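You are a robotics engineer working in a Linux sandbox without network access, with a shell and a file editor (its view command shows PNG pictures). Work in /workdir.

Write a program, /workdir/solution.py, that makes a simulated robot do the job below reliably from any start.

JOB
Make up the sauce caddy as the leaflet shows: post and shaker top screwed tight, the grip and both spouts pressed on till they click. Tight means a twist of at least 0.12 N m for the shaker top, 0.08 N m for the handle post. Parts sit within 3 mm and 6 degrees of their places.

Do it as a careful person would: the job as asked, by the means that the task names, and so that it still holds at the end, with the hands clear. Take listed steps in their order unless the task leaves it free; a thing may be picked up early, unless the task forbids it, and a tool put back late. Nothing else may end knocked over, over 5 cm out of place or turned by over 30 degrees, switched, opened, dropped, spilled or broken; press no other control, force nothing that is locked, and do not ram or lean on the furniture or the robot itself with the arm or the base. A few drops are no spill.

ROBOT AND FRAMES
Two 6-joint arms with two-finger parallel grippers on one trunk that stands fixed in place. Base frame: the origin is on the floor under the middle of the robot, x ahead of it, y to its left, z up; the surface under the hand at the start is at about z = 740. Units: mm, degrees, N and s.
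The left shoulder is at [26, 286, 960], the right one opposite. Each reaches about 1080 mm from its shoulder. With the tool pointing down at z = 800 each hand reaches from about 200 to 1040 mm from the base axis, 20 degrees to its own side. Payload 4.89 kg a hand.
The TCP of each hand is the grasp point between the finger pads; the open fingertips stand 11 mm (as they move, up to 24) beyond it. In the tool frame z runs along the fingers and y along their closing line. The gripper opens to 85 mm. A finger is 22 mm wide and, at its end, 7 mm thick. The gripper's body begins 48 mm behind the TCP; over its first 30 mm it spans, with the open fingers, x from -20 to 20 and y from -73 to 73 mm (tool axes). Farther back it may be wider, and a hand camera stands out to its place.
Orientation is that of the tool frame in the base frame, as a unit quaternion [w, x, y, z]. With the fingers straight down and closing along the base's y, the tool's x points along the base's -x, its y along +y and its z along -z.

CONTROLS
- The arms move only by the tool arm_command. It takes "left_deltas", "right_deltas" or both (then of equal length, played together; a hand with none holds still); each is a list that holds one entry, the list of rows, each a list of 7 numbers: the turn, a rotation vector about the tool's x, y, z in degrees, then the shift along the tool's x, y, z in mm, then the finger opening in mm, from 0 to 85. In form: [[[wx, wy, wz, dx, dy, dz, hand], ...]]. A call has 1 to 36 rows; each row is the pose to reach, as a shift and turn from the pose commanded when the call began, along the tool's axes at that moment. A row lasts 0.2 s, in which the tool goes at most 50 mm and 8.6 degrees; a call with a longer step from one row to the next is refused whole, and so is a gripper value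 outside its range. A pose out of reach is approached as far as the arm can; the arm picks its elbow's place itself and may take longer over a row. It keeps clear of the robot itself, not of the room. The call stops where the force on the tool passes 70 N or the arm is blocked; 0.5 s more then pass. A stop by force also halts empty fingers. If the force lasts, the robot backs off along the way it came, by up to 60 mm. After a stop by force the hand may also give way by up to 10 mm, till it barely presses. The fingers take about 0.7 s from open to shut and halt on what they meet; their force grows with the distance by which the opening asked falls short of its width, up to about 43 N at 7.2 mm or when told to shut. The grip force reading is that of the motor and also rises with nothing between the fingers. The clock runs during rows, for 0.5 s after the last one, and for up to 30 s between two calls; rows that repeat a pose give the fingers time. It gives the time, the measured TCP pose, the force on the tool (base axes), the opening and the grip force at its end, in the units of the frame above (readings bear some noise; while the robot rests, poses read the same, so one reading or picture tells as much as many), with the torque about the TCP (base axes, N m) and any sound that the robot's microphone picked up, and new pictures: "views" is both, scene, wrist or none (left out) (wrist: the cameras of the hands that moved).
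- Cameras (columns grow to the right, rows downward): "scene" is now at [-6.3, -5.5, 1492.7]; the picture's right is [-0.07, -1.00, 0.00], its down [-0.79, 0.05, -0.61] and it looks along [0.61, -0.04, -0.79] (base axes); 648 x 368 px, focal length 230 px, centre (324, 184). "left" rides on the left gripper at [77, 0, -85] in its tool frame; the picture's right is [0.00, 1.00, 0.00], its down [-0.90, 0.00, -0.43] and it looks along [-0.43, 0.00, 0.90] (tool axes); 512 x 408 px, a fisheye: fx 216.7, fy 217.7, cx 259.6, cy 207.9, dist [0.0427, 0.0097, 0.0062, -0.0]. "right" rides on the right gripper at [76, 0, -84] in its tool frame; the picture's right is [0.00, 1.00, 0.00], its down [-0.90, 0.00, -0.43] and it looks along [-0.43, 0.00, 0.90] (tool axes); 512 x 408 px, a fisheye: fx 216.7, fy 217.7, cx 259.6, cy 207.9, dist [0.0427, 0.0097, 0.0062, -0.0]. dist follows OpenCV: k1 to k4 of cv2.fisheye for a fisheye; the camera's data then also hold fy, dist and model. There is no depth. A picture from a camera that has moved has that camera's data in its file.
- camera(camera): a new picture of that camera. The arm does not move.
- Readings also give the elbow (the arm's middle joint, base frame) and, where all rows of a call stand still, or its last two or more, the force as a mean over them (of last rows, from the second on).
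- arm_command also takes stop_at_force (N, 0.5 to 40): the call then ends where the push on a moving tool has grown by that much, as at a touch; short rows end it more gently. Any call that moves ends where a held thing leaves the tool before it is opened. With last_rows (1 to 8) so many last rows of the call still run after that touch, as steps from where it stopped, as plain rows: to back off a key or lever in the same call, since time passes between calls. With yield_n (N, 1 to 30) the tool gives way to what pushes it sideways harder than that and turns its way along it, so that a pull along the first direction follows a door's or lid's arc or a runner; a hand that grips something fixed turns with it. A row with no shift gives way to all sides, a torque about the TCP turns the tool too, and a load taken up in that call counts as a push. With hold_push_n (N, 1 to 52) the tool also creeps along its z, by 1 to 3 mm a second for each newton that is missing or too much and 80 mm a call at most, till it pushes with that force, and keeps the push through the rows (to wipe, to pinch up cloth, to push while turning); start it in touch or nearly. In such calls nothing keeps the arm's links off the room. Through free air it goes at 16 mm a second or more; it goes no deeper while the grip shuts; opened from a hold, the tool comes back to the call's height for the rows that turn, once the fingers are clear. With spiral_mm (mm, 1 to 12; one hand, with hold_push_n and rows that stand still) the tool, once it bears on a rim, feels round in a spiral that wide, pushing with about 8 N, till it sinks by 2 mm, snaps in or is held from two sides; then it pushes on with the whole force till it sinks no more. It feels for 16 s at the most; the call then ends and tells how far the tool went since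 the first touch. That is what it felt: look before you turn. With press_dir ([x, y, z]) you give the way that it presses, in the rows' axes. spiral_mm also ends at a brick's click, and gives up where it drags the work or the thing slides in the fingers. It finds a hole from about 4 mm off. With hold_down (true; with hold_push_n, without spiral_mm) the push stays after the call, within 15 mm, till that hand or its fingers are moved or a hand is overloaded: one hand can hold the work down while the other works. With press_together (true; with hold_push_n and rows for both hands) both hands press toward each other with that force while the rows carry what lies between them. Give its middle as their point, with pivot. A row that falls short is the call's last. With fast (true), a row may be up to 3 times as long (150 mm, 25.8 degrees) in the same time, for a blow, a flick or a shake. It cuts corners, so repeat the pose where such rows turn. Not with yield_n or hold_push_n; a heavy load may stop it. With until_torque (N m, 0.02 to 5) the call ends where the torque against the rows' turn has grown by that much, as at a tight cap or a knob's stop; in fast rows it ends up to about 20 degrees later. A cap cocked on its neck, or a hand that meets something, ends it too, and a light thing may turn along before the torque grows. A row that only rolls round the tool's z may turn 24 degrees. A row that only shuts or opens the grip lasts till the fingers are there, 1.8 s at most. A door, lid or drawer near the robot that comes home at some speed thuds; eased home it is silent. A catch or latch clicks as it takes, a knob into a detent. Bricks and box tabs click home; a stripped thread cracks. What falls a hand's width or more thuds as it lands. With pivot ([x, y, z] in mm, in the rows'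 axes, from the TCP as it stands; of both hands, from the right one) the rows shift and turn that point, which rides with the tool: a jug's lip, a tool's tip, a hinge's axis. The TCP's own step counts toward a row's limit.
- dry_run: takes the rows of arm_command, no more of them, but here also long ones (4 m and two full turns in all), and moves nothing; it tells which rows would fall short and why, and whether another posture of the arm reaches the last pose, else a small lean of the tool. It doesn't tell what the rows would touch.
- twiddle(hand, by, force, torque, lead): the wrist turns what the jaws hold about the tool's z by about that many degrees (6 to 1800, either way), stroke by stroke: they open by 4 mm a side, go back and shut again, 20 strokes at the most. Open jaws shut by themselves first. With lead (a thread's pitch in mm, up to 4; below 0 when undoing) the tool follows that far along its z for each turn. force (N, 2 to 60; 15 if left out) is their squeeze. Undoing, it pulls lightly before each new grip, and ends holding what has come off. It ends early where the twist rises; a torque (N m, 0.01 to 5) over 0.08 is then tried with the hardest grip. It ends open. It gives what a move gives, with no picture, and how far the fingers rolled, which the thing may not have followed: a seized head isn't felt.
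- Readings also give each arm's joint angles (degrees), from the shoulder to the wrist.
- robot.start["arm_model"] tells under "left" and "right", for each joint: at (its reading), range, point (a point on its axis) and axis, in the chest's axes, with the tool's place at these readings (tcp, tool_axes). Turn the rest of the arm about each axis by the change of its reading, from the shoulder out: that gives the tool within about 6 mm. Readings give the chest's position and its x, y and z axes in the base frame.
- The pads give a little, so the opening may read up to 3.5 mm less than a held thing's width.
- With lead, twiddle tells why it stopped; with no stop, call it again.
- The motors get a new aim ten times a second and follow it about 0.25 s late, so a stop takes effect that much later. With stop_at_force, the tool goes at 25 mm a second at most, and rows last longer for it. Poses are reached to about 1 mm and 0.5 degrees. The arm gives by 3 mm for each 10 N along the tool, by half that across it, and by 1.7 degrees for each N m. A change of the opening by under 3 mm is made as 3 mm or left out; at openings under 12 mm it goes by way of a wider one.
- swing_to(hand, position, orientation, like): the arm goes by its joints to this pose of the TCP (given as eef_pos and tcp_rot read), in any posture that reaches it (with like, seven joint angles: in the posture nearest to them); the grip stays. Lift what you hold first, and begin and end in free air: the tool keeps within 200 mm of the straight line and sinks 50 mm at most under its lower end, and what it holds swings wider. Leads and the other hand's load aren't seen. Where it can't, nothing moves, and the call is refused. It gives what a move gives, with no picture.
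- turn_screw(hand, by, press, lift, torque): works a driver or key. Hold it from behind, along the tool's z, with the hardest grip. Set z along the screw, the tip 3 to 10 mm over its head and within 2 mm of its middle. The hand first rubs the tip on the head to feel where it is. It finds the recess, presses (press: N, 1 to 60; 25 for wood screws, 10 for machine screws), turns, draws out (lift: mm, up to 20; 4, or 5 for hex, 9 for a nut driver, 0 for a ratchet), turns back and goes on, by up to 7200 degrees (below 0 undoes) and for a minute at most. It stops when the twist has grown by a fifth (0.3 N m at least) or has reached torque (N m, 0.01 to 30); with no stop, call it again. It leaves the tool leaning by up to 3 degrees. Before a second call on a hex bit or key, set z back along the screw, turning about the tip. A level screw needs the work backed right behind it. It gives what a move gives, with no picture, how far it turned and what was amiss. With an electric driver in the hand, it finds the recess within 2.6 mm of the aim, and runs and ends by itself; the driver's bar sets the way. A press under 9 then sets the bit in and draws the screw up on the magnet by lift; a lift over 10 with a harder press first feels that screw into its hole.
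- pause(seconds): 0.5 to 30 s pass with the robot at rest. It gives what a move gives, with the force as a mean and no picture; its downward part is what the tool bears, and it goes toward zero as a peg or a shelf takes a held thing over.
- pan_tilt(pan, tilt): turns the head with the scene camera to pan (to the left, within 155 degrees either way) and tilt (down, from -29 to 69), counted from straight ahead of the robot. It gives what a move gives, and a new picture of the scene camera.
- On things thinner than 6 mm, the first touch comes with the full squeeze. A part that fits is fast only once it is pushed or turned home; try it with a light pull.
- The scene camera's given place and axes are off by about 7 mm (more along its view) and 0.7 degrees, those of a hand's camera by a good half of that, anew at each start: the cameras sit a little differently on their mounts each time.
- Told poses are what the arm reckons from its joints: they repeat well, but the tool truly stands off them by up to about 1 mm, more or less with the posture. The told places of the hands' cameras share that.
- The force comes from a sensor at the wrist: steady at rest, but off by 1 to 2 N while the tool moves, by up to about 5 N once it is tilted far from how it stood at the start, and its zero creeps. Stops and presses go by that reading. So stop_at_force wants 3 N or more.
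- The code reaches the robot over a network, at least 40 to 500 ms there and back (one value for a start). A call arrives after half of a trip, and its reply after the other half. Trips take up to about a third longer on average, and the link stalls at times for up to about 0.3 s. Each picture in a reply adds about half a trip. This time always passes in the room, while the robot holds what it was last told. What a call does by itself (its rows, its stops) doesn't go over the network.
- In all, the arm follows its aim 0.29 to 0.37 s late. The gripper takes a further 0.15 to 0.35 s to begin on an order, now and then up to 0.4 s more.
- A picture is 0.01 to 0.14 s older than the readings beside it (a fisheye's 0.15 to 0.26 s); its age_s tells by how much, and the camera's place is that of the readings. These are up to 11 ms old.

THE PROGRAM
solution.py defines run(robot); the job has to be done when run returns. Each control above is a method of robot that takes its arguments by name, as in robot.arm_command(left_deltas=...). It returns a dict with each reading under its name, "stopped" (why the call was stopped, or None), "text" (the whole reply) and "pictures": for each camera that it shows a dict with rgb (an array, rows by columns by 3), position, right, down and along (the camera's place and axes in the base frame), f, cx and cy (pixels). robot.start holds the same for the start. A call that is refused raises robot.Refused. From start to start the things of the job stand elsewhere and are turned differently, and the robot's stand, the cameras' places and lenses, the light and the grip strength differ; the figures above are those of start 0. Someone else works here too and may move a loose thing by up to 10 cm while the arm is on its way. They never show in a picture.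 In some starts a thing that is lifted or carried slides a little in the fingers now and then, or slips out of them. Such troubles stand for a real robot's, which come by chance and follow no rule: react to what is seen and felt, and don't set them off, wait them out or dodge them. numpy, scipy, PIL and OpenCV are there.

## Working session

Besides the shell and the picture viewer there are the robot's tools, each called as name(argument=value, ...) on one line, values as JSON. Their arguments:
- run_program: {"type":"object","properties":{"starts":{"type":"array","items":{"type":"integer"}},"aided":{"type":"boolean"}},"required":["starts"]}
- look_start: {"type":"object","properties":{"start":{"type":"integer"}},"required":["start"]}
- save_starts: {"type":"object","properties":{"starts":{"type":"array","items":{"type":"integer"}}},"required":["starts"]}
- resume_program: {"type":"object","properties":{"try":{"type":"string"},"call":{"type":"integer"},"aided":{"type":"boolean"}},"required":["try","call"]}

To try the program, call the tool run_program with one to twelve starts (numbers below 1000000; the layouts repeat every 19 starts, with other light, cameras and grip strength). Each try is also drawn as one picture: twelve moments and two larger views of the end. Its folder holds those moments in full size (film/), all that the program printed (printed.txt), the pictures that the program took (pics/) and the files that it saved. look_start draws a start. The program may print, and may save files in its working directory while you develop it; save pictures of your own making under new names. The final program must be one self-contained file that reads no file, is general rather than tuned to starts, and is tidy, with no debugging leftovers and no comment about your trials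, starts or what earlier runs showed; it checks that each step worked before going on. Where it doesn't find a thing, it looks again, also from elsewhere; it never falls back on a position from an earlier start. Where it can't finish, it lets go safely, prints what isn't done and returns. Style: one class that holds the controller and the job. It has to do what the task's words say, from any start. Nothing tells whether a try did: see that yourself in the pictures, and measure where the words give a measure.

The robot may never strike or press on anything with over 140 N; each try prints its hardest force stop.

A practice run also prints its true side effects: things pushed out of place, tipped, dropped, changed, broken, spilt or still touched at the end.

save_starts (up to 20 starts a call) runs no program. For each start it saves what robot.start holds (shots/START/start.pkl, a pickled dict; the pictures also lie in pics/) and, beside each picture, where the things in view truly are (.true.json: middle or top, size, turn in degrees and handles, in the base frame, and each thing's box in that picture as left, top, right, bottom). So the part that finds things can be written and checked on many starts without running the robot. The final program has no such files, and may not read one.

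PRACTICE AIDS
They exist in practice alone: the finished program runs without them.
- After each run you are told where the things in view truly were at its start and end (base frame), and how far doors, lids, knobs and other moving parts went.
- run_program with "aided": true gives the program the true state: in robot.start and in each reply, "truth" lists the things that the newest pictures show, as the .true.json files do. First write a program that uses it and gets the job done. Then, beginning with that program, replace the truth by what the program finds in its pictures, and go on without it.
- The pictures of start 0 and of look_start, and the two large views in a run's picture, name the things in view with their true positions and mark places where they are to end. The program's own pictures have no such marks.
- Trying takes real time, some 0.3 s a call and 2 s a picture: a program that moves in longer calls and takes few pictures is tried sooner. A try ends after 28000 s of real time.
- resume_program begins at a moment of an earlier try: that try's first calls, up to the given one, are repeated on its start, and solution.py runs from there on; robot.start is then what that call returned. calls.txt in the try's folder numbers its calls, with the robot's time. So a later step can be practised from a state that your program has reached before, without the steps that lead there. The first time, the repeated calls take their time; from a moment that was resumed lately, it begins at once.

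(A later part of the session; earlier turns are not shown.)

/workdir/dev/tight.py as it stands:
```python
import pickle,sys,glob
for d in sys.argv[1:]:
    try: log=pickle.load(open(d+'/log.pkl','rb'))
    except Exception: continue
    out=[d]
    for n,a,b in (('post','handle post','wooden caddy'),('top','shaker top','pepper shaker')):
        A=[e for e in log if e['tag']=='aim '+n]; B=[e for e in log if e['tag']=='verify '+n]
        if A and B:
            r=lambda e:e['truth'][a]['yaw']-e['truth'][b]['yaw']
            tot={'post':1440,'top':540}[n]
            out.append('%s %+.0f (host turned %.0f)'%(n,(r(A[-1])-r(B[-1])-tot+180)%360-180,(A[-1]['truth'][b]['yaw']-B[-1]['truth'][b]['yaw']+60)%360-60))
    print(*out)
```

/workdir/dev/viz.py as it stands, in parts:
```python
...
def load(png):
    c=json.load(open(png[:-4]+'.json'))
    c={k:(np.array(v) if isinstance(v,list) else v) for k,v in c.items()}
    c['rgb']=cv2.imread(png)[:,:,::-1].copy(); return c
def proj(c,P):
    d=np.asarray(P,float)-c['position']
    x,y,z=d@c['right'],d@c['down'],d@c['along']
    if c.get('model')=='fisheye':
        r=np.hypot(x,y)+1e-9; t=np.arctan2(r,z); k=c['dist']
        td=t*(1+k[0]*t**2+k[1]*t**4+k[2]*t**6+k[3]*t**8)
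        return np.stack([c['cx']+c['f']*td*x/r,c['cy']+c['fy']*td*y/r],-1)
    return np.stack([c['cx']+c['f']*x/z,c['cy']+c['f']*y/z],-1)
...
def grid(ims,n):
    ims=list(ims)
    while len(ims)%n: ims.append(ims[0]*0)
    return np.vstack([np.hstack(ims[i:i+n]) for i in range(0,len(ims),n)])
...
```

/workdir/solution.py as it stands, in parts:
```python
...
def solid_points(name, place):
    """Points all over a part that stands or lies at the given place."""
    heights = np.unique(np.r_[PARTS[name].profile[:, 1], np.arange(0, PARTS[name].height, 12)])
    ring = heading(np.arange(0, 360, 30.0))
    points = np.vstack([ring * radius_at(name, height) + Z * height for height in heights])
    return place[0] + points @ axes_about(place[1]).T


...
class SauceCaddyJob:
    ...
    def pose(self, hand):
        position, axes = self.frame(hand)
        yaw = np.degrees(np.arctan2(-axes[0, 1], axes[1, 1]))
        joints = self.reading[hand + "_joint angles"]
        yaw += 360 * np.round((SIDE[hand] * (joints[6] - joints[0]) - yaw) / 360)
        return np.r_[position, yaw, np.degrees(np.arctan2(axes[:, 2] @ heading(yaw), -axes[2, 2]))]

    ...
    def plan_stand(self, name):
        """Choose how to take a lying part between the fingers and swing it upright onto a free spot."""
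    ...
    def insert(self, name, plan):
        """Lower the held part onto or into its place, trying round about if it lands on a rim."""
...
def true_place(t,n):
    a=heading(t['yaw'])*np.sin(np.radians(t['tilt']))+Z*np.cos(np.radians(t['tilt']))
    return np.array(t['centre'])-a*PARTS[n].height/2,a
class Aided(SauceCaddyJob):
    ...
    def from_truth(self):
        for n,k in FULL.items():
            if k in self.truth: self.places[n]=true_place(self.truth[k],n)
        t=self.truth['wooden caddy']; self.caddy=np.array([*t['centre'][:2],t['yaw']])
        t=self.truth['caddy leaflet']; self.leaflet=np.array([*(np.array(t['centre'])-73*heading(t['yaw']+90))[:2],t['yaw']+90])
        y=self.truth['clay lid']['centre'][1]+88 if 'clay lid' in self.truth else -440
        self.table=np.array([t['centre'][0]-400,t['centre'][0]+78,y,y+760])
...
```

run_program(starts=[7,8,9,10,11,12,13,14,15,16,17,18], aided=true)

```text
start 7: the program ran to its end; ended at 205 s after 132 calls; force stops 0; side effects: none; picture: runs/027_start7/film.png
truly, at the start (base frame, mm): wooden caddy middle [436.0, -67.0, 761.0], turned -175.0 degrees; soy bottle middle [594.0, -106.0, 794.0], turned -130.0 degrees; vinegar bottle middle [576.0, -188.0, 799.0], turned 141.0 degrees; chilli pot middle [367.0, 91.0, 766.0], turned -116.0 degrees; pepper shaker middle [470.0, 53.0, 776.0], turned -147.0 degrees; toothpick holder middle [559.0, 173.0, 776.0], turned 58.0 degrees; chilli pot lid middle [380.0, -424.0, 754.0], turned -93.0 degrees; handle post middle [426.0, -318.0, 751.0], turned 177.0 degrees; handle grip middle [367.0, -214.0, 753.0], turned 0.0 degrees; red spout middle [501.0, -229.0, 756.0], turned -167.0 degrees; yellow spout middle [441.0,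 176.0, 756.0], turned -117.0 degrees; shaker top middle [588.0, 8.0, 749.0], turned -30.0 degrees; caddy leaflet middle [716.0, -55.0, 883.0], turned -90.0 degrees; clay lid middle [545.0, -563.0, 754.0], turned -90.0 degrees; tea strainer middle [545.0, -650.0, 765.0], turned -90.0 degrees; clay cup middle [545.0, -736.0, 765.0], turned -90.0 degrees
truly, at the end (base frame, mm): wooden caddy middle [436.0, -67.0, 761.0], turned -175.0 degrees; soy bottle middle [594.0, -106.0, 794.0], turned -130.0 degrees; vinegar bottle middle [576.0, -188.0, 799.0], turned 141.0 degrees; chilli pot middle [367.0, 91.0, 766.0], turned -116.0 degrees; pepper shaker middle [470.0, 53.0, 776.0], turned -147.0 degrees; toothpick holder middle [559.0, 173.0, 776.0], turned 58.0 degrees; chilli pot lid middle [380.0, -424.0, 754.0], turned -93.0 degrees; handle post middle [426.0, -318.0, 751.0], turned 177.0 degrees; handle grip middle [367.0, -214.0, 753.0], turned 0.0 degrees; red spout middle [501.0, -229.0, 756.0], turned -167.0 degrees; yellow spout middle [441.0, 176.0, 756.0], turned -117.0 degrees; shaker top middle [588.0, 8.0, 749.0], turned -30.0 degrees; clay lid middle [545.0, -563.0, 754.0], turned -90.0 degrees; tea strainer middle [545.0, -650.0, 765.0], turned -90.0 degrees; tea tray middle [360.0, -705.0, 747.0], turned 0.0 degrees; clay cup middle [545.0, -736.0, 765.0], turned -90.0 degrees
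truly, parts that move: door lever turns from 0 (shut) to 40 (open) degrees: -0 at the start, -0 to -0 on the way, -0 at the end; light switch rocker turns from -7 (shut) to 7 (open) degrees: 7 at the start, 7 to 7 on the way, 7 at the end
handle post: the fingers closed to 0.0 mm, not on the handle post
    SURVEY {}
handle post: the fingers closed to 0.0 mm, not on the handle post
    SURVEY {}
handle post: the fingers closed to 0.0 mm, not on the handle post
    SURVEY {}
handle post: the fingers closed to 0.0 mm, not on the handle post
    SURVEY {}
not done: ['post', 'grip', 'soy', 'vinegar', 'red', 'yellow', 'pot', 'shaker', 'picks', 'top', 'lid']

start 8: the program ran to its end; ended at 194 s after 128 calls; force stops 0; side effects: none; picture: runs/027_start8/film.png
truly, at the start (base frame, mm): wooden caddy middle [515.0, 19.0, 761.0], turned 174.0 degrees; soy bottle middle [367.0, -341.0, 794.0], turned -60.0 degrees; vinegar bottle middle [630.0, -293.0, 799.0], turned -113.0 degrees; chilli pot middle [332.0, 167.0, 766.0], turned -17.0 degrees; pepper shaker middle [449.0, -154.0, 776.0], turned -11.0 degrees; toothpick holder middle [396.0, 295.0, 776.0], turned 145.0 degrees; chilli pot lid middle [522.0, -129.0, 754.0], turned 176.0 degrees; handle post middle [333.0, 52.0, 751.0], turned 157.0 degrees; handle grip middle [438.0, 161.0, 753.0], turned -53.0 degrees; red spout middle [392.0, -145.0, 756.0], turned -73.0 degrees; yellow spout middle [550.0, 137.0, 756.0], turned -82.0 degrees; shaker top middle [538.0, 263.0, 749.0], turned -150.0 degrees; caddy leaflet middle [716.0, 45.0, 883.0], turned -90.0 degrees; clay lid middle [545.0, -463.0, 754.0], turned -90.0 degrees; tea strainer middle [545.0, -550.0, 765.0], turned -90.0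 degrees; door lever middle [826.0, 511.0, 1021.0], turned to -0.0 degrees (shut 0.0, open 40.0)
truly, at the end (base frame, mm): wooden caddy middle [515.0, 19.0, 761.0], turned 174.0 degrees; soy bottle middle [367.0, -341.0, 794.0], turned -60.0 degrees; vinegar bottle middle [630.0, -293.0, 799.0], turned -113.0 degrees; chilli pot middle [332.0, 167.0, 766.0], turned -17.0 degrees; pepper shaker middle [449.0, -154.0, 776.0], turned -11.0 degrees; toothpick holder middle [396.0, 295.0, 776.0], turned 145.0 degrees; chilli pot lid middle [522.0, -129.0, 754.0], turned 176.0 degrees; handle post middle [325.0, 61.0, 750.0], turned 161.0 degrees; handle grip middle [438.0, 161.0, 753.0], turned -53.0 degrees; red spout middle [392.0, -145.0, 756.0], turned -73.0 degrees; yellow spout middle [550.0, 137.0, 756.0], turned -82.0 degrees; shaker top middle [538.0, 263.0, 749.0], turned -150.0 degrees; tea strainer middle [545.0, -550.0, 765.0], turned -90.0 degrees; tea tray middle [360.0, -605.0, 747.0], turned 0.0 degrees; clay lid middle [545.0, -463.0, 754.0], turned -90.0 degrees; clay cup middle [545.0, -636.0, 765.0], turned -90.0 degrees
truly, parts that move: door lever turns from 0 (shut) to 40 (open) degrees: -0 at the start, -0 to -0 on the way, -0 at the end
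handle post: the fingers met something over the handle post
    SURVEY {'post': ([399.0, 27.0, 756.0], [-0.93, 0.36, -0.09])}
handle post: the fingers met something over the handle post
    SURVEY {'post': ([397.0, 31.0, 756.0], [-0.94, 0.34, -0.09])}
handle post: the fingers met something over the handle post
    SURVEY {'post': ([398.0, 35.0, 756.0], [-0.94, 0.32, -0.09])}
handle post: the fingers met something over the handle post
    SURVEY {'post': ([394.0, 37.0, 756.0], [-0.94, 0.32, -0.09])}
not done: ['post', 'grip', 'soy', 'vinegar', 'red', 'yellow', 'pot', 'shaker', 'picks', 'top', 'lid']

start 9: the program ran to its end; ended at 781 s after 393 calls; force stops 0; side effects: none; picture: runs/027_start9/film.png
truly, at the start (base frame, mm): wooden caddy middle [645.0, -20.0, 761.0], turned -88.0 degrees; soy bottle middle [537.0, -180.0, 794.0], turned -22.0 degrees; vinegar bottle middle [794.0, -224.0, 799.0], turned 75.0 degrees; chilli pot middle [640.0, 194.0, 766.0], turned 12.0 degrees; pepper shaker middle [676.0, 293.0, 776.0], turned -73.0 degrees; toothpick holder middle [515.0, -328.0, 776.0], turned 154.0 degrees; chilli pot lid middle [658.0, -286.0, 754.0], turned -114.0 degrees; handle post middle [501.0, -30.0, 751.0], turned -137.0 degrees; handle grip middle [491.0, 50.0, 753.0], turned -134.0 degrees; red spout middle [451.0, -199.0, 756.0], turned 52.0 degrees; yellow spout middle [446.0, -111.0, 756.0], turned 65.0 degrees; shaker top middle [464.0, 117.0, 749.0], turned 136.0 degrees; clay lid middle [645.0, -463.0, 754.0], turned -90.0 degrees; tea strainer middle [645.0, -550.0, 765.0], turned -90.0 degrees; clay cup middle [645.0, -636.0, 765.0], turned -90.0 degrees; light switch rocker middle [886.0, 150.0, 1243.0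], turned to 7.0 degrees (shut -7.0, open 7.0)
truly, at the end (base frame, mm): wooden caddy middle [647.0, -19.0, 761.0], turned -88.0 degrees; soy bottle middle [674.0, 51.0, 804.0], turned -158.0 degrees; vinegar bottle middle [679.0, -87.0, 809.0], turned -61.0 degrees; chilli pot middle [615.0, 47.0, 776.0], turned -109.0 degrees; pepper shaker middle [618.0, -19.0, 786.0], turned 25.0 degrees; toothpick holder middle [620.0, -88.0, 786.0], turned 94.0 degrees; chilli pot lid middle [615.0, 47.0, 809.0], turned 156.0 degrees; handle post middle [677.0, -18.0, 843.0], turned 86.0 degrees; handle grip middle [677.0, -18.0, 918.0], turned 135.0 degrees; red spout middle [675.0, 51.0, 865.0], turned -84.0 degrees; yellow spout middle [679.0, -87.0, 875.0], turned -70.0 degrees; shaker top middle [618.0, -19.0, 823.0], turned 145.0 degrees; tea tray middle [460.0, -605.0, 747.0], turned 0.0 degrees; tea strainer middle [645.0, -550.0, 765.0], turned -90.0 degrees; clay lid middle [645.0, -463.0, 754.0], turned -90.0 degrees; clay cup middle [645.0, -636.0, 765.0], turned -90.0 degrees
truly, parts that move: light switch rocker turns from -7 (shut) to 7 (open) degrees: 7 at the start, 7 to 7 on the way, 7 at the end; door lever turns from 0 (shut) to 40 (open) degrees: -0 at the start, -0 to -0 on the way, -0 at the end
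not done: []

start 10: the program ran to its end; ended at 500 s after 270 calls; force stops 2, the hardest at 70 N; side effects: none; picture: runs/027_start10/film.png
truly, at the start (base frame, mm): wooden caddy middle [436.0, -39.0, 761.0], turned 98.0 degrees; soy bottle middle [402.0, -253.0, 794.0], turned 100.0 degrees; vinegar bottle middle [602.0, -254.0, 799.0], turned -49.0 degrees; chilli pot middle [378.0, 220.0, 766.0], turned 169.0 degrees; pepper shaker middle [565.0, 78.0, 776.0], turned -64.0 degrees; toothpick holder middle [573.0, 147.0, 776.0], turned -30.0 degrees; chilli pot lid middle [718.0, -341.0, 754.0], turned 131.0 degrees; handle post middle [504.0, -247.0, 751.0], turned -103.0 degrees; handle grip middle [333.0, -203.0, 753.0], turned 71.0 degrees; red spout middle [360.0, -409.0, 756.0], turned 172.0 degrees; yellow spout middle [480.0, 178.0, 756.0], turned -82.0 degrees; shaker top middle [479.0, 245.0, 749.0], turned 87.0 degrees; caddy leaflet middle [692.0, 18.0, 883.0], turned -90.0 degrees; clay lid middle [545.0, -513.0, 754.0], turned -90.0 degrees; tea strainer middle [545.0, -600.0, 765.0], turned -90.0 degrees; light switch rocker middle [786.0, 100.0, 1243.0], turned to 7.0 degrees (shut -7.0, open 7.0)
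truly, at the end (base frame, mm): wooden caddy middle [436.0, -39.0, 761.0], turned 98.0 degrees; soy bottle middle [403.0, -281.0, 763.0], turned 13.0 degrees; vinegar bottle middle [602.0, -254.0, 799.0], turned -49.0 degrees; chilli pot middle [378.0, 220.0, 766.0], turned 169.0 degrees; pepper shaker middle [565.0, 78.0, 776.0], turned -64.0 degrees; toothpick holder middle [573.0, 147.0, 776.0], turned -30.0 degrees; chilli pot lid middle [718.0, -341.0, 754.0], turned 131.0 degrees; handle post middle [406.0, -44.0, 843.0], turned 73.0 degrees; handle grip middle [406.0, -44.0, 918.0], turned 152.0 degrees; red spout middle [360.0, -409.0, 756.0], turned 172.0 degrees; yellow spout middle [480.0, 178.0, 756.0], turned -82.0 degrees; shaker top middle [479.0, 245.0, 749.0], turned 87.0 degrees; tea strainer middle [545.0, -600.0, 765.0], turned -90.0 degrees; clay lid middle [545.0, -513.0, 754.0], turned -90.0 degrees; tea tray middle [360.0, -655.0, 747.0], turned 0.0 degrees; clay cup middle [545.0, -686.0, 765.0], turned -90.0 degrees
truly, parts that move: light switch rocker turns from -7 (shut) to 7 (open) degrees: 7 at the start, 7 to 7 on the way, 7 at the end; door lever turns from 0 (shut) to 40 (open) degrees: -0 at the start, -0 to -0 on the way, -0 at the end
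    MOVED post [435.  -70.7 808.1] [436. -72. 770.] [0. 0. 1.]
handle post: moved
    SURVEY {}
soy bottle: the soy bottle slipped out of the fingers
    SURVEY {'soy': ([377.0, -285.0, 763.0], [0.97, 0.22, 0.0])}
soy bottle: stopped in row 3 (left hand): the force on the tool passed its limit at 70 N (the readings are from after the stop); the commanded pose is now the measured one
    SURVEY {'soy': ([358.0, -291.0, 763.0], [0.97, 0.22, 0.0])}
soy bottle: stopped in row 3 (left hand): the force on the tool passed its limit at 70 N (the readings are from after the stop); the commanded pose is now the measured one
    SURVEY {}
soy bottle: the fingers met something over the soy bottle
    SURVEY {'soy': ([350.0, -293.0, 763.0], [0.97, 0.22, 0.0])}
not done: ['soy', 'vinegar', 'red', 'yellow', 'pot', 'shaker', 'picks', 'top', 'lid']

start 11: the program ran to its end; ended at 194 s after 128 calls; force stops 0; side effects: none; picture: runs/027_start11/film.png
truly, at the start (base frame, mm): wooden caddy middle [712.0, -24.0, 761.0], turned -99.0 degrees; soy bottle middle [706.0, -222.0, 794.0], turned 75.0 degrees; vinegar bottle middle [585.0, -216.0, 799.0], turned 179.0 degrees; chilli pot middle [631.0, 224.0, 766.0], turned 61.0 degrees; pepper shaker middle [766.0, 195.0, 776.0], turned 173.0 degrees; toothpick holder middle [593.0, 64.0, 776.0], turned -73.0 degrees; chilli pot lid middle [570.0, -350.0, 754.0], turned 126.0 degrees; handle post middle [539.0, -48.0, 750.0], turned -131.0 degrees; handle grip middle [868.0, -277.0, 753.0], turned -28.0 degrees; red spout middle [697.0, -295.0, 756.0], turned -166.0 degrees; yellow spout middle [734.0, 134.0, 756.0], turned -51.0 degrees; shaker top middle [705.0, 200.0, 749.0], turned 120.0 degrees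; clay lid middle [745.0, -513.0, 754.0], turned -90.0 degrees; tea strainer middle [745.0, -600.0, 765.0], turned -90.0 degrees; tea tray middle [560.0, -655.0, 747.0], turned 0.0 degrees; caddy leaflet middle [915.0, 28.0, 883.0], turned -90.0 degrees
truly, at the end (base frame, mm): wooden caddy middle [712.0, -24.0, 761.0], turned -99.0 degrees; soy bottle middle [706.0, -222.0, 794.0], turned 75.0 degrees; vinegar bottle middle [585.0, -216.0, 799.0], turned 179.0 degrees; chilli pot middle [631.0, 224.0, 766.0], turned 61.0 degrees; pepper shaker middle [766.0, 195.0, 776.0], turned 173.0 degrees; toothpick holder middle [593.0, 64.0, 776.0], turned -73.0 degrees; chilli pot lid middle [570.0, -350.0, 754.0], turned 126.0 degrees; handle post middle [540.0, -61.0, 750.0], turned -134.0 degrees; handle grip middle [868.0, -277.0, 753.0], turned -28.0 degrees; red spout middle [697.0, -295.0, 756.0], turned -166.0 degrees; yellow spout middle [734.0, 134.0, 756.0], turned -51.0 degrees; shaker top middle [705.0, 200.0, 749.0], turned 120.0 degrees; tea tray middle [560.0, -655.0, 747.0], turned 0.0 degrees; tea strainer middle [745.0, -600.0, 765.0], turned -90.0 degrees; clay lid middle [745.0, -513.0, 754.0], turned -90.0 degrees
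truly, parts that move: light switch rocker turns from -7 (shut) to 7 (open) degrees: 7 at the start, 7 to 7 on the way, 7 at the end; door lever turns from 0 (shut) to 40 (open) degrees: -0 at the start, -0 to -0 on the way, -0 at the end
handle post: the fingers met something over the handle post
    SURVEY {'post': ([589.0, 3.0, 756.0], [-0.67, -0.74, -0.09])}
handle post: the fingers met something over the handle post
    SURVEY {'post': ([591.0, -2.0, 756.0], [-0.68, -0.73, -0.09])}
handle post: the fingers met something over the handle post
    SURVEY {'post': ([592.0, -6.0, 756.0], [-0.69, -0.72, -0.09])}
handle post: the fingers met something over the handle post
    SURVEY {'post': ([591.0, -9.0, 756.0], [-0.69, -0.72, -0.09])}
not done: ['post', 'grip', 'soy', 'vinegar', 'red', 'yellow', 'pot', 'shaker', 'picks', 'top', 'lid']

start 12: the program ran to its end; ended at 769 s after 351 calls; force stops 0; side effects: none; picture: runs/027_start12/film.png
truly, at the start (base frame, mm): wooden caddy middle [681.0, -47.0, 761.0], turned -69.0 degrees; soy bottle middle [828.0, -299.0, 794.0], turned -172.0 degrees; vinegar bottle middle [639.0, -247.0, 799.0], turned -60.0 degrees; chilli pot middle [517.0, 216.0, 766.0], turned -105.0 degrees; pepper shaker middle [732.0, 190.0, 776.0], turned -51.0 degrees; toothpick holder middle [515.0, -80.0, 776.0], turned 84.0 degrees; chilli pot lid middle [509.0, 28.0, 754.0], turned -28.0 degrees; handle post middle [486.0, -251.0, 751.0], turned -57.0 degrees; handle grip middle [642.0, -355.0, 753.0], turned 129.0 degrees; red spout middle [619.0, 114.0, 756.0], turned -130.0 degrees; yellow spout middle [682.0, 262.0, 756.0], turned -60.0 degrees; shaker top middle [524.0, 287.0, 749.0], turned 58.0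 degrees; caddy leaflet middle [866.0, 45.0, 883.0], turned -90.0 degrees; door lever middle [976.0, 511.0, 1021.0], turned to -0.0 degrees (shut 0.0, open 40.0)
truly, at the end (base frame, mm): wooden caddy middle [682.0, -46.0, 761.0], turned -70.0 degrees; soy bottle middle [687.0, 28.0, 804.0], turned 68.0 degrees; vinegar bottle middle [734.0, -100.0, 809.0], turned 179.0 degrees; chilli pot middle [630.0, 8.0, 776.0], turned 154.0 degrees; pepper shaker middle [655.0, -56.0, 786.0], turned 74.0 degrees; toothpick holder middle [678.0, -120.0, 786.0], turned 23.0 degrees; chilli pot lid middle [631.0, 8.0, 809.0], turned -118.0 degrees; handle post middle [710.0, -36.0, 843.0], turned 85.0 degrees; handle grip middle [710.0, -36.0, 918.0], turned 180.0 degrees; red spout middle [687.0, 28.0, 865.0], turned 110.0 degrees; yellow spout middle [734.0, -100.0, 875.0], turned 177.0 degrees; shaker top middle [655.0, -56.0, 823.0], turned -87.0 degrees; tea tray middle [510.0, -605.0, 747.0], turned 0.0 degrees; tea strainer middle [695.0, -550.0, 765.0], turned -90.0 degrees; clay lid middle [695.0, -463.0, 754.0], turned -90.0 degrees; clay cup middle [695.0, -636.0, 765.0], turned -90.0 degrees
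truly, parts that move: door lever turns from 0 (shut) to 40 (open) degrees: -0 at the start, -0 to -0 on the way, -0 at the end
SLID soy [-0.7 -0.3  2.5] [0.2 0.1 0. ]
not done: []

start 13: the program ran to its end; ended at 652 s after 348 calls; force stops 0; side effects: none; picture: runs/027_start13/film.png
truly, at the start (base frame, mm): wooden caddy middle [579.0, 52.0, 761.0], turned -103.0 degrees; soy bottle middle [450.0, -126.0, 794.0], turned -82.0 degrees; vinegar bottle middle [442.0, -223.0, 799.0], turned 180.0 degrees; chilli pot middle [493.0, 282.0, 766.0], turned 0.0 degrees; pepper shaker middle [505.0, 350.0, 776.0], turned -52.0 degrees; toothpick holder middle [453.0, 26.0, 776.0], turned -169.0 degrees; chilli pot lid middle [600.0, -230.0, 754.0], turned -106.0 degrees; handle post middle [675.0, -146.0, 751.0], turned 22.0 degrees; handle grip middle [372.0, -144.0, 753.0], turned -166.0 degrees; red spout middle [437.0, 108.0, 756.0], turned 96.0 degrees; yellow spout middle [451.0, -23.0, 756.0], turned -176.0 degrees; shaker top middle [440.0, 179.0, 749.0], turned 37.0 degrees; caddy leaflet middle [762.0, 132.0, 883.0], turned -89.0 degrees; clay lid middle [595.0, -363.0, 754.0], turned -90.0 degrees; tea strainer middle [595.0, -450.0, 765.0], turned -90.0 degrees; door lever middle [876.0, 611.0, 1021.0], turned to -0.0 degrees (shut 0.0, open 40.0)
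truly, at the end (base frame, mm): wooden caddy middle [579.0, 52.0, 761.0], turned -103.0 degrees; soy bottle middle [624.0, 111.0, 804.0], turned -127.0 degrees; vinegar bottle middle [594.0, -21.0, 809.0], turned 135.0 degrees; chilli pot middle [565.0, 125.0, 776.0], turned -165.0 degrees; pepper shaker middle [550.0, 59.0, 786.0], turned 10.0 degrees; toothpick holder middle [534.0, -7.0, 786.0], turned 115.0 degrees; chilli pot lid middle [565.0, 125.0, 809.0], turned 149.0 degrees; handle post middle [608.0, 45.0, 843.0], turned 169.0 degrees; handle grip middle [608.0, 45.0, 918.0], turned 144.0 degrees; red spout middle [624.0, 111.0, 865.0], turned 81.0 degrees; yellow spout middle [594.0, -21.0, 875.0], turned 154.0 degrees; shaker top middle [550.0, 59.0, 823.0], turned 23.0 degrees; tea tray middle [410.0, -505.0, 747.0], turned 0.0 degrees; tea strainer middle [595.0, -450.0, 765.0], turned -90.0 degrees; clay cup middle [595.0, -536.0, 765.0], turned -90.0 degrees; clay teapot middle [624.0, -670.0, 776.0], turned -90.0 degrees
truly, parts that move: door lever turns from 0 (shut) to 40 (open) degrees: -0 at the start, -0 to -0 on the way, -0 at the end
not done: []

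start 14: the program ran to its end; ended at 666 s after 363 calls; force stops 0; side effects: none; picture: runs/027_start14/film.png
truly, at the start (base frame, mm): wooden caddy middle [697.0, -89.0, 761.0], turned -95.0 degrees; soy bottle middle [574.0, -289.0, 794.0], turned 92.0 degrees; vinegar bottle middle [890.0, -311.0, 799.0], turned 106.0 degrees; chilli pot middle [654.0, 94.0, 766.0], turned 162.0 degrees; pepper shaker middle [513.0, 75.0, 776.0], turned -87.0 degrees; toothpick holder middle [546.0, 132.0, 776.0], turned 27.0 degrees; chilli pot lid middle [571.0, -365.0, 754.0], turned 166.0 degrees; handle post middle [736.0, -258.0, 751.0], turned 1.0 degrees; handle grip middle [697.0, -354.0, 753.0], turned 7.0 degrees; red spout middle [511.0, -178.0, 756.0], turned -164.0 degrees; yellow spout middle [580.0, -57.0, 756.0], turned 169.0 degrees; shaker top middle [587.0, 224.0, 749.0], turned 99.0 degrees; clay lid middle [695.0, -513.0, 754.0], turned -90.0 degrees; caddy leaflet middle [866.0, -5.0, 883.0], turned -90.0 degrees; light switch rocker middle [935.0, 100.0, 1243.0], turned to 7.0 degrees (shut -7.0, open 7.0); tea strainer middle [695.0, -600.0, 765.0], turned -90.0 degrees
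truly, at the end (base frame, mm): wooden caddy middle [697.0, -88.0, 761.0], turned -95.0 degrees; soy bottle middle [734.0, -24.0, 804.0], turned 47.0 degrees; vinegar bottle middle [721.0, -158.0, 809.0], turned 137.0 degrees; chilli pot middle [673.0, -17.0, 776.0], turned 27.0 degrees; pepper shaker middle [668.0, -85.0, 786.0], turned 106.0 degrees; toothpick holder middle [662.0, -154.0, 786.0], turned -33.0 degrees; chilli pot lid middle [673.0, -17.0, 809.0], turned 74.0 degrees; handle post middle [727.0, -91.0, 843.0], turned 92.0 degrees; handle grip middle [727.0, -91.0, 918.0], turned -82.0 degrees; red spout middle [734.0, -24.0, 865.0], turned 151.0 degrees; yellow spout middle [721.0, -158.0, 875.0], turned 123.0 degrees; shaker top middle [668.0, -85.0, 823.0], turned -158.0 degrees; tea tray middle [510.0, -655.0, 747.0], turned 0.0 degrees; tea strainer middle [695.0, -600.0, 765.0], turned -90.0 degrees; clay lid middle [695.0, -513.0, 754.0], turned -90.0 degrees; clay cup middle [695.0, -686.0, 765.0], turned -90.0 degrees
truly, parts that move: light switch rocker turns from -7 (shut) to 7 (open) degrees: 7 at the start, 7 to 7 on the way, 7 at the end; door lever turns from 0 (shut) to 40 (open) degrees: -0 at the start, -0 to -0 on the way, -0 at the end
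    MOVED lid [ 571. -365.  740.] [ 526. -337.  740.] [0. 0. 1.]
chilli pot lid: moved
    SURVEY {'lid': ([494.0, -317.0, 740.0], [0.0, 0.0, 1.0])}
not done: []

start 15: the program ran to its end; ended at 5 s after 5 calls; force stops 0; side effects: none; picture: runs/027_start15/film.png
truly, at the start (base frame, mm): wooden caddy middle [687.0, -67.0, 761.0], turned -2.0 degrees; soy bottle middle [773.0, -281.0, 794.0], turned 154.0 degrees; vinegar bottle middle [688.0, -327.0, 799.0], turned -4.0 degrees; chilli pot middle [770.0, 67.0, 766.0], turned -139.0 degrees; pepper shaker middle [782.0, 212.0, 776.0], turned -85.0 degrees; toothpick holder middle [659.0, 118.0, 776.0], turned -42.0 degrees; chilli pot lid middle [779.0, -186.0, 754.0], turned 45.0 degrees; handle post middle [603.0, -196.0, 751.0], turned 171.0 degrees; handle grip middle [628.0, 50.0, 753.0], turned -86.0 degrees; red spout middle [540.0, -116.0, 756.0], turned -135.0 degrees; yellow spout middle [547.0, 46.0, 756.0], turned -22.0 degrees; shaker top middle [699.0, 188.0, 749.0], turned 155.0 degrees; clay lid middle [745.0, -513.0, 754.0], turned -90.0 degrees; tea strainer middle [745.0, -600.0, 765.0], turned -90.0 degrees; tea tray middle [560.0, -655.0, 747.0], turned 0.0 degrees; clay cup middle [745.0, -686.0, 765.0], turned -90.0 degrees
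truly, at the end (base frame, mm): wooden caddy middle [687.0, -67.0, 761.0], turned -2.0 degrees; soy bottle middle [773.0, -281.0, 794.0], turned 154.0 degrees; vinegar bottle middle [688.0, -327.0, 799.0], turned -4.0 degrees; chilli pot middle [770.0, 67.0, 766.0], turned -139.0 degrees; pepper shaker middle [782.0, 212.0, 776.0], turned -85.0 degrees; toothpick holder middle [659.0, 118.0, 776.0], turned -42.0 degrees; chilli pot lid middle [779.0, -186.0, 754.0], turned 45.0 degrees; handle post middle [603.0, -196.0, 751.0], turned 171.0 degrees; handle grip middle [628.0, 50.0, 753.0], turned -86.0 degrees; red spout middle [540.0, -116.0, 756.0], turned -135.0 degrees; yellow spout middle [547.0, 46.0, 756.0], turned -22.0 degrees; shaker top middle [699.0, 188.0, 749.0], turned 155.0 degrees
Traceback (most recent call last):
KeyError: 'caddy leaflet'

start 16: the program ran to its end; ended at 206 s after 131 calls; force stops 0; side effects: none; picture: runs/027_start16/film.png
truly, at the start (base frame, mm): wooden caddy middle [687.0, -75.0, 761.0], turned -90.0 degrees; soy bottle middle [665.0, -254.0, 794.0], turned -48.0 degrees; vinegar bottle middle [783.0, -292.0, 799.0], turned -4.0 degrees; chilli pot middle [512.0, 62.0, 766.0], turned 92.0 degrees; pepper shaker middle [698.0, 109.0, 776.0], turned -89.0 degrees; toothpick holder middle [590.0, 89.0, 776.0], turned 100.0 degrees; chilli pot lid middle [866.0, -302.0, 754.0], turned 73.0 degrees; handle post middle [687.0, -383.0, 751.0], turned 34.0 degrees; handle grip middle [595.0, -391.0, 753.0], turned -95.0 degrees; red spout middle [515.0, -194.0, 756.0], turned 166.0 degrees; yellow spout middle [526.0, -136.0, 756.0], turned -53.0 degrees; shaker top middle [548.0, 161.0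, 749.0], turned -84.0 degrees; caddy leaflet middle [852.0, -29.0, 883.0], turned -88.0 degrees; clay lid middle [695.0, -513.0, 754.0], turned -90.0 degrees; tea strainer middle [695.0, -600.0, 765.0], turned -90.0 degrees; light switch rocker middle [936.0, 100.0, 1243.0], turned to 7.0 degrees (shut -7.0, open 7.0)
truly, at the end (base frame, mm): wooden caddy middle [687.0, -75.0, 761.0], turned -90.0 degrees; soy bottle middle [665.0, -254.0, 794.0], turned -48.0 degrees; vinegar bottle middle [783.0, -292.0, 799.0], turned -4.0 degrees; chilli pot middle [512.0, 62.0, 766.0], turned 92.0 degrees; pepper shaker middle [698.0, 109.0, 776.0], turned -89.0 degrees; toothpick holder middle [590.0, 89.0, 776.0], turned 100.0 degrees; chilli pot lid middle [866.0, -302.0, 754.0], turned 73.0 degrees; handle post middle [705.0, -380.0, 751.0], turned 30.0 degrees; handle grip middle [595.0, -391.0, 753.0], turned -95.0 degrees; red spout middle [515.0, -194.0, 756.0], turned 166.0 degrees; yellow spout middle [526.0, -136.0, 756.0], turned -53.0 degrees; shaker top middle [548.0, 161.0, 749.0], turned -84.0 degrees; tea tray middle [510.0, -655.0, 747.0], turned 0.0 degrees; tea strainer middle [695.0, -600.0, 765.0], turned -90.0 degrees; clay lid middle [695.0, -513.0, 754.0], turned -90.0 degrees; clay cup middle [695.0, -686.0, 765.0], turned -90.0 degrees
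truly, parts that move: light switch rocker turns from -7 (shut) to 7 (open) degrees: 7 at the start, 7 to 7 on the way, 7 at the end; door lever turns from 0 (shut) to 40 (open) degrees: -0 at the start, -0 to -0 on the way, -0 at the end
handle post: the fingers closed to 0.0 mm, not on the handle post
    SURVEY {'post': ([631.0, -420.0, 756.0], [0.85, 0.53, -0.07])}
handle post: the fingers met something over the handle post
    SURVEY {}
handle post: the fingers closed to 0.0 mm, not on the handle post
    SURVEY {'post': ([637.0, -420.0, 756.0], [0.85, 0.53, -0.07])}
handle post: the fingers closed to 0.0 mm, not on the handle post
    SURVEY {'post': ([642.0, -416.0, 756.0], [0.86, 0.5, -0.07])}
not done: ['post', 'grip', 'soy', 'vinegar', 'red', 'yellow', 'pot', 'shaker', 'picks', 'top', 'lid']

start 17: the program ran to its end; ended at 226 s after 132 calls; force stops 0; side effects: none; picture: runs/027_start17/film.png
truly, at the start (base frame, mm): wooden caddy middle [641.0, -78.0, 761.0], turned 3.0 degrees; soy bottle middle [533.0, 51.0, 794.0], turned -166.0 degrees; vinegar bottle middle [880.0, -123.0, 799.0], turned 163.0 degrees; chilli pot middle [576.0, 235.0, 766.0], turned -162.0 degrees; pepper shaker middle [684.0, 345.0, 776.0], turned -41.0 degrees; toothpick holder middle [567.0, 298.0, 776.0], turned 97.0 degrees; chilli pot lid middle [765.0, -230.0, 754.0], turned -108.0 degrees; handle post middle [489.0, -223.0, 746.0], turned -60.0 degrees; handle grip middle [656.0, 233.0, 753.0], turned -5.0 degrees; red spout middle [663.0, -223.0, 756.0], turned 73.0 degrees; yellow spout middle [500.0, 312.0, 756.0], turned 133.0 degrees; shaker top middle [576.0, 402.0, 749.0], turned -78.0 degrees; clay lid middle [695.0, -363.0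, 754.0], turned -90.0 degrees; tea strainer middle [695.0, -450.0, 765.0], turned -90.0 degrees; caddy leaflet middle [861.0, 157.0, 883.0], turned -90.0 degrees; clay cup middle [695.0, -536.0, 765.0], turned -90.0 degrees
truly, at the end (base frame, mm): wooden caddy middle [641.0, -78.0, 761.0], turned 3.0 degrees; soy bottle middle [533.0, 51.0, 794.0], turned -166.0 degrees; vinegar bottle middle [880.0, -123.0, 799.0], turned 163.0 degrees; chilli pot middle [576.0, 235.0, 766.0], turned -162.0 degrees; pepper shaker middle [684.0, 345.0, 776.0], turned -41.0 degrees; toothpick holder middle [567.0, 298.0, 776.0], turned 97.0 degrees; chilli pot lid middle [765.0, -230.0, 754.0], turned -108.0 degrees; handle post middle [489.0, -223.0, 746.0], turned -60.0 degrees; handle grip middle [656.0, 233.0, 753.0], turned -5.0 degrees; red spout middle [663.0, -223.0, 756.0], turned 73.0 degrees; yellow spout middle [500.0, 312.0, 756.0], turned 133.0 degrees; shaker top middle [576.0, 402.0, 749.0], turned -78.0 degrees; tea tray middle [510.0, -505.0, 747.0], turned 0.0 degrees; tea strainer middle [695.0, -450.0, 765.0], turned -90.0 degrees; clay cup middle [695.0, -536.0, 765.0], turned -90.0 degrees; clay lid middle [695.0, -363.0, 754.0], turned -90.0 degrees
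truly, parts that move: door lever turns from 0 (shut) to 40 (open) degrees: -0 at the start, -0 to -0 on the way, -0 at the end
handle post: the fingers closed to 0.0 mm, not on the handle post
    SURVEY {}
handle post: the fingers closed to 0.0 mm, not on the handle post
    SURVEY {}
handle post: the fingers closed to 0.0 mm, not on the handle post
    SURVEY {}
handle post: the fingers closed to 0.0 mm, not on the handle post
    SURVEY {}
not done: ['post', 'grip', 'soy', 'vinegar', 'red', 'yellow', 'pot', 'shaker', 'picks', 'top', 'lid']

start 18: the program ran to its end; ended at 828 s after 422 calls; force stops 0; side effects: none; picture: runs/027_start18/film.png
truly, at the start (base frame, mm): wooden caddy middle [716.0, -11.0, 761.0], turned -98.0 degrees; soy bottle middle [940.0, -321.0, 794.0], turned 145.0 degrees; vinegar bottle middle [704.0, -207.0, 799.0], turned -77.0 degrees; chilli pot middle [667.0, 206.0, 766.0], turned 18.0 degrees; pepper shaker middle [777.0, 148.0, 776.0], turned 80.0 degrees; toothpick holder middle [541.0, 183.0, 776.0], turned 29.0 degrees; chilli pot lid middle [651.0, -279.0, 754.0], turned 3.0 degrees; handle post middle [859.0, -201.0, 751.0], turned 168.0 degrees; handle grip middle [567.0, -187.0, 753.0], turned -72.0 degrees; red spout middle [598.0, -71.0, 756.0], turned 70.0 degrees; yellow spout middle [786.0, 205.0, 756.0], turned 58.0 degrees; shaker top middle [567.0, -8.0, 749.0], turned -58.0 degrees; caddy leaflet middle [915.0, 74.0, 883.0], turned -90.0 degrees; light switch rocker middle [986.0, 150.0, 1243.0], turned to 7.0 degrees (shut -7.0, open 7.0)
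truly, at the end (base frame, mm): wooden caddy middle [716.0, -11.0, 761.0], turned -98.0 degrees; soy bottle middle [756.0, 52.0, 804.0], turned 100.0 degrees; vinegar bottle middle [737.0, -84.0, 809.0], turned -124.0 degrees; chilli pot middle [696.0, 60.0, 776.0], turned -117.0 degrees; pepper shaker middle [687.0, -6.0, 786.0], turned -134.0 degrees; toothpick holder middle [676.0, -74.0, 786.0], turned -30.0 degrees; chilli pot lid middle [696.0, 59.0, 809.0], turned -81.0 degrees; handle post middle [746.0, -15.0, 843.0], turned 84.0 degrees; handle grip middle [746.0, -15.0, 918.0], turned -162.0 degrees; red spout middle [756.0, 52.0, 865.0], turned 25.0 degrees; yellow spout middle [737.0, -84.0, 875.0], turned 172.0 degrees; shaker top middle [687.0, -6.0, 823.0], turned 89.0 degrees; tea tray middle [560.0, -605.0, 747.0], turned 0.0 degrees; tea strainer middle [745.0, -550.0, 765.0], turned -90.0 degrees; clay lid middle [745.0, -463.0, 754.0], turned -90.0 degrees
truly, parts that move: light switch rocker turns from -7 (shut) to 7 (open) degrees: 7 at the start, 7 to 7 on the way, 7 at the end; door lever turns from 0 (shut) to 40 (open) degrees: -0 at the start, -0 to -0 on the way, -0 at the end
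SLID vinegar [ 0.7 -0.7  2.5] [-0.   0.4 -0. ]
yellow spout: the fingers closed to 0.0 mm, not on the yellow spout
    SURVEY {'yellow': ([798.0, 295.0, 740.0], [0.0, 0.0, 1.0])}
not done: []
```

```bash
cd /workdir; python3 dev/tight.py runs/027_*
```

```text
runs/027_start10 post +0 (host turned 0)
runs/027_start11
runs/027_start12 post +0 (host turned 1) top +0 (host turned 115)
runs/027_start13 post +0 (host turned 0) top +1 (host turned 133)
runs/027_start14 post -1 (host turned 0) top +0 (host turned 122)
runs/027_start15
runs/027_start16
runs/027_start17
runs/027_start18 post +0 (host turned 0) top -1 (host turned -11)
runs/027_start7
runs/027_start8
runs/027_start9 post +1 (host turned 0) top +0 (host turned 126)
```

```bash
cd /workdir; for s in 7 8 11 16 17; do echo "-- $s"; head -3 runs/027_start$s/trace.txt | cut -c1-140; done; echo; grep -A12 "== grip" runs/027_start10/trace.txt | cut -c1-160;  head -8 runs/027_start10/trace.txt | cut -c1-160; grep -h "feel grip" runs/027_*/trace.txt | cut -c1-80
```

```text
-- 7
handle post: the fingers closed to 0.0 mm, not on the handle post
    trouble t 57.6 left [ 433.7 -313.1  894.2   -3.    44.6] F [0.9, 0.1, -2.4] w 0.0 
    trouble t 57.6 right [ 399.8 -500.1 1019.9    0.     0. ] F [0.3, 0.2, 0.4] w 85.0 
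-- 8
handle post: the fingers met something over the handle post
    trouble t 50.0 left [ 400.1  500.  1020.8   -0.1   -0.1] F [0.6, 0.5, -0.7] w 85.2 
    trouble t 50.0 right [338.   49.6 777.7 -23.   45. ] F [0.3, -1.6, 0.9] w 34.1 
-- 11
handle post: the fingers met something over the handle post
    trouble t 53.8 left [543.2 -43.4 779.   49.3  44.9] F [0.2, 0.3, 2.5] w 34.4 
    trouble t 53.8 right [ 400.2 -498.7 1019.6    0.2    0. ] F [0.2, 0.3, 0.4] w 85.1 
-- 16
handle post: the fingers closed to 0.0 mm, not on the handle post
    trouble t 54.8 left [ 399.7  498.6 1020.4    0.3   -0.1] F [-0.1, -0.3, 0.4] w 85.3 
    trouble t 54.8 right [ 676.1 -390.1  768.    34.4  -25.3] F [-0.1, -0.1, 0.3] w 0.0 
-- 17
handle post: the fingers closed to 0.0 mm, not on the handle post
    trouble t 58.3 left [ 400.5  499.2 1022.6   -0.    -0.3] F [-0.2, 0.3, -0.2] w 85.0 
    trouble t 58.3 right [ 482.7 -212.1  767.9  -60.2  -24.9] F [1.8, -2.0, 0.9] w 0.0 

== grip left t 330.3 off [-0.3 -0.8  0. ] tilt 0 [436. -39.  98.] ['snap']
soy bottle: the soy bottle slipped out of the fingers
    trouble t 350.6 left [ 410.4 -168.8 1003.4   11.1   -0.5] F [0.2, 0.5, -0.4] w 0.0 thud
    trouble t 350.6 right [ 399.9 -499.9 1019.6   -0.1    0.1] F [0.7, 0.5, 0.1] w 85.1 thud
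    SURVEY {'soy': ([377.0, -285.0, 763.0], [0.97, 0.22, 0.0])}
soy bottle: stopped in row 3 (left hand): the force on the tool passed its limit at 70 N (the readings are from after the stop); the commanded pose is now the m
    trouble t 389.0 left [ 442.1 -270.1  802.3   13.1  -35. ] F [0.5, 1.5, -1.9] w 34.1 
    trouble t 389.0 right [ 399.5 -499.5 1019.9   -0.1   -0.1] F [0.5, 0.4, 0.3] w 85.1 
    SURVEY {'soy': ([358.0, -291.0, 763.0], [0.97, 0.22, 0.0])}
soy bottle: stopped in row 3 (left hand): the force on the tool passed its limit at 70 N (the readings are from after the stop); the commanded pose is now the m
    trouble t 429.1 left [ 422.9 -275.6  808.1   13.   -45.3] F [1.1, 2.0, -0.5] w 33.7 
    trouble t 429.1 right [ 400.4 -499.6 1020.4    0.    -0.1] F [0.7, 0.5, 0.2] w 85.1 
    SURVEY {}
    in hand post [-0.6  0.4  1.9] [ 0.   0.1 -0.1] SLID
    feel post False [ 28.7 -27.5  38.1] [0.7, -4.2, 4.0]
    MOVED post [435.  -70.7 808.1] [436. -72. 770.] [0. 0. 1.]
handle post: moved
    trouble t 76.7 left [434.7 -71.  998.2   0.1  -0.1] F [-0.3, -0.3, 0.0] w 30.8 
    trouble t 76.7 right [ 399.9 -500.2 1019.1    0.3    0.3] F [0.1, 0.6, -0.1] w 85.1 
    SURVEY {}
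    in hand post [-0.4  1.3 -0.2] [-0.  -0.4 -0. ] 
    feel grip True [-0.3 -1.  10. ] [-0.1, 0.3, 0.2]
    feel grip True [ 0.2  0.1 10.2] [-0.3, -0.1, 0.8]
    feel grip True [ 0.3 -0.3  1.5] [-0.2, 0.3, 1.4]
    feel grip True [-0.3 -0.3 10. ] [-0.6, 0.1, 0.6]
    feel grip True [0.8 0.4 1.3] [-0.2, -0.2, 1.1]
    feel grip True [ 0.3 -0.3 11.2] [-0.7, -0.1, 1.4]
```

```bash
cd /workdir; cat > dev/dbg1.py <<'E'
import pickle,sys
sys.path.insert(0,'.')
import solution as S, numpy as np
from types import SimpleNamespace as NS
for s in (7,8,11,16,17,9,12):
    log=pickle.load(open(f'runs/027_start{s}/log.pkl','rb'))
    e=[e for e in log if e['tag']=='confirm post'][0]
    j=S.Aided(NS(start=dict(e['reading'],truth=list(e['truth'].values()))))
    j.from_truth()
    p=j.plan_stand('post'); print(s,p.hand,p.pick,p.station,j.places['post'],e['hand'],j.pose(e['hand']),e['truth']['handle post']['tilt'])
E
python3 dev/dbg1.py; cat dev/sheet.py
```

```text
7 left [ 431.7 -318.3  766.5   -3.    45. ] 50.0 (array([ 498.6, -321.8,  757.4]), array([-1. ,  0.1, -0.1])) left [ 433.2 -313.2  898.9   -2.8   44.8] 95
8 right [338.3  49.8 766.5 -23.   45. ] 50.0 (array([399.9,  23.6, 757.4]), array([-0.9,  0.4, -0.1])) right [338.8  50.9 812.8 -23.2  45. ] 95
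11 left [542.8 -43.7 766.5  49.   45. ] 50.0 (array([586.7,   6.9, 756.4]), array([-0.7, -0.8, -0.1])) left [540.8 -44.6 812.1  48.9  45. ] 95
16 right [ 676.5 -390.1  768.2   34.   -25. ] 50.0 (array([ 626.6, -423.7,  756.1]), array([ 0.8,  0.6, -0.1])) right [ 677.8 -390.   813.    34.   -24.9] 94
17 right [ 482.6 -212.   768.2  -60.   -25. ] 50.0 (array([ 452.5, -159.8,  746. ]), array([ 0.5, -0.9,  0. ])) right [ 482.1 -212.9  813.5  -59.7  -24.8] 90
9 left [ 505.2  -26.1  766.5 -137.   -45. ] 50.0 (array([554.2,  19.6, 757.4]), array([-0.7, -0.7, -0.1])) left [ 505.4  -25.4  811.3 -136.9  -44.9] 95
12 right [ 482.9 -246.2  766.5  -57.   -45. ] 50.0 (array([ 446.4, -190. ,  757.4]), array([ 0.5, -0.8, -0.1])) right [ 483.3 -247.1  811.1  -57.   -44.9] 95
import sys; sys.path.insert(0,'dev')
from viz import *
d=sys.argv[1]; fs=[f for f in sorted(glob.glob(d+'/pics/*.png')) if not f.split('/')[-1].startswith('000')]
if len(sys.argv)>3: fs=[f for f in fs if not f.endswith('scene.png')]
if len(sys.argv)>2: fs=eval('fs['+sys.argv[2]+']')
ims=[]
for f in fs:
    im=cv2.imread(f)
    if im.shape[0]!=408: im=cv2.resize(im[40:300,160:486],(512,408))
    cv2.putText(im,f.split('/')[-1][:-4],(3,18),0,.6,(0,255,255),1); ims.append(im)
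cv2.imwrite('/tmp/a.png',grid(ims,3))
```

```bash
cd /workdir; cat dev/viz.py; cat > dev/dbg1.py <<'E'
import pickle,sys
sys.path.insert(0,'.'); sys.path.insert(0,'dev')
import solution as S, numpy as np, cv2
from viz import *
ims=[]
for s in (7,8,11,16,17,9):
    log=pickle.load(open(f'runs/027_start{s}/log.pkl','rb'))
    e=[e for e in log if e['tag']=='confirm post'][0]; p=e['pic']
    im=cv2.imdecode(np.frombuffer(p['rgb'],np.uint8),1)[:,:,::-1].copy()
    t=e['truth']['handle post']; print(s,t)
    for q in proj(p,S.solid_points('post',S.true_place(t,'post'))): cv2.circle(im,tuple(np.int32(q)),1,(0,0,255),-1)
    ims.append(im)
cv2.imwrite('/tmp/a.png',grid(ims,3))
E
python3 dev/dbg1.py
```

```text
import cv2, numpy as np, pickle, json, glob
def load(png):
    c=json.load(open(png[:-4]+'.json'))
    c={k:(np.array(v) if isinstance(v,list) else v) for k,v in c.items()}
    c['rgb']=cv2.imread(png)[:,:,::-1].copy(); return c
def proj(c,P):
    d=np.asarray(P,float)-c['position']
    x,y,z=d@c['right'],d@c['down'],d@c['along']
    if c.get('model')=='fisheye':
        r=np.hypot(x,y)+1e-9; t=np.arctan2(r,z); k=c['dist']
        td=t*(1+k[0]*t**2+k[1]*t**4+k[2]*t**6+k[3]*t**8)
        return np.stack([c['cx']+c['f']*td*x/r,c['cy']+c['fy']*td*y/r],-1)
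    return np.stack([c['cx']+c['f']*x/z,c['cy']+c['f']*y/z],-1)
def plane(c,o,ex,ey,w,h,s):
    u,v=np.meshgrid(np.arange(int(w*s))/s-w/2,np.arange(int(h*s))/s-h/2)
    P=np.asarray(o,float)+u[...,None]*np.asarray(ex)+v[...,None]*np.asarray(ey)
    m=proj(c,P).astype(np.float32)
    return cv2.remap(c['rgb'],m[...,0],m[...,1],cv2.INTER_CUBIC)
def save(n,im): cv2.imwrite(n,im[:,:,::-1])
def grid(ims,n):
    ims=list(ims)
    while len(ims)%n: ims.append(ims[0]*0)
    return np.vstack([np.hstack(ims[i:i+n]) for i in range(0,len(ims),n)])
def pinhole(c,target,half,px=480,up=(0,0,1)):
    d=np.asarray(target,float)-c['position']; d/=np.linalg.norm(d)
    if abs(d[2])>0.9: up=-c['down']
    ex=np.cross(d,up); ex/=np.linalg.norm(ex); ey=np.cross(d,ex)
    return plane(c,target,ex,ey,2*half,2*half,px/(2*half))[:px,:px]
7 {'name': 'handle post', 'centre': [426.0, -318.0, 751.0], 'size': [32.0, 32.0, 146.0], 'yaw': 177.0, 'tilt': 95, 'foot_top_z': [730.0, 773.0]}
8 {'name': 'handle post', 'centre': [333.0, 52.0, 751.0], 'size': [32.0, 32.0, 146.0], 'yaw': 157.0, 'tilt': 95, 'foot_top_z': [725.0, 776.0]}
11 {'name': 'handle post', 'centre': [539.0, -48.0, 750.0], 'size': [32.0, 32.0, 146.0], 'yaw': -131.0, 'tilt': 95, 'foot_top_z': [724.0, 776.0]}
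16 {'name': 'handle post', 'centre': [687.0, -383.0, 751.0], 'size': [32.0, 32.0, 146.0], 'yaw': 34.0, 'tilt': 94, 'foot_top_z': [726.0, 776.0]}
17 {'name': 'handle post', 'centre': [489.0, -223.0, 746.0], 'size': [32.0, 32.0, 146.0], 'yaw': -60.0, 'tilt': 90, 'foot_top_z': [728.0, 765.0]}
9 {'name': 'handle post', 'centre': [501.0, -30.0, 751.0], 'size': [32.0, 32.0, 146.0], 'yaw': -137.0, 'tilt': 95, 'foot_top_z': [730.0, 773.0]}
```

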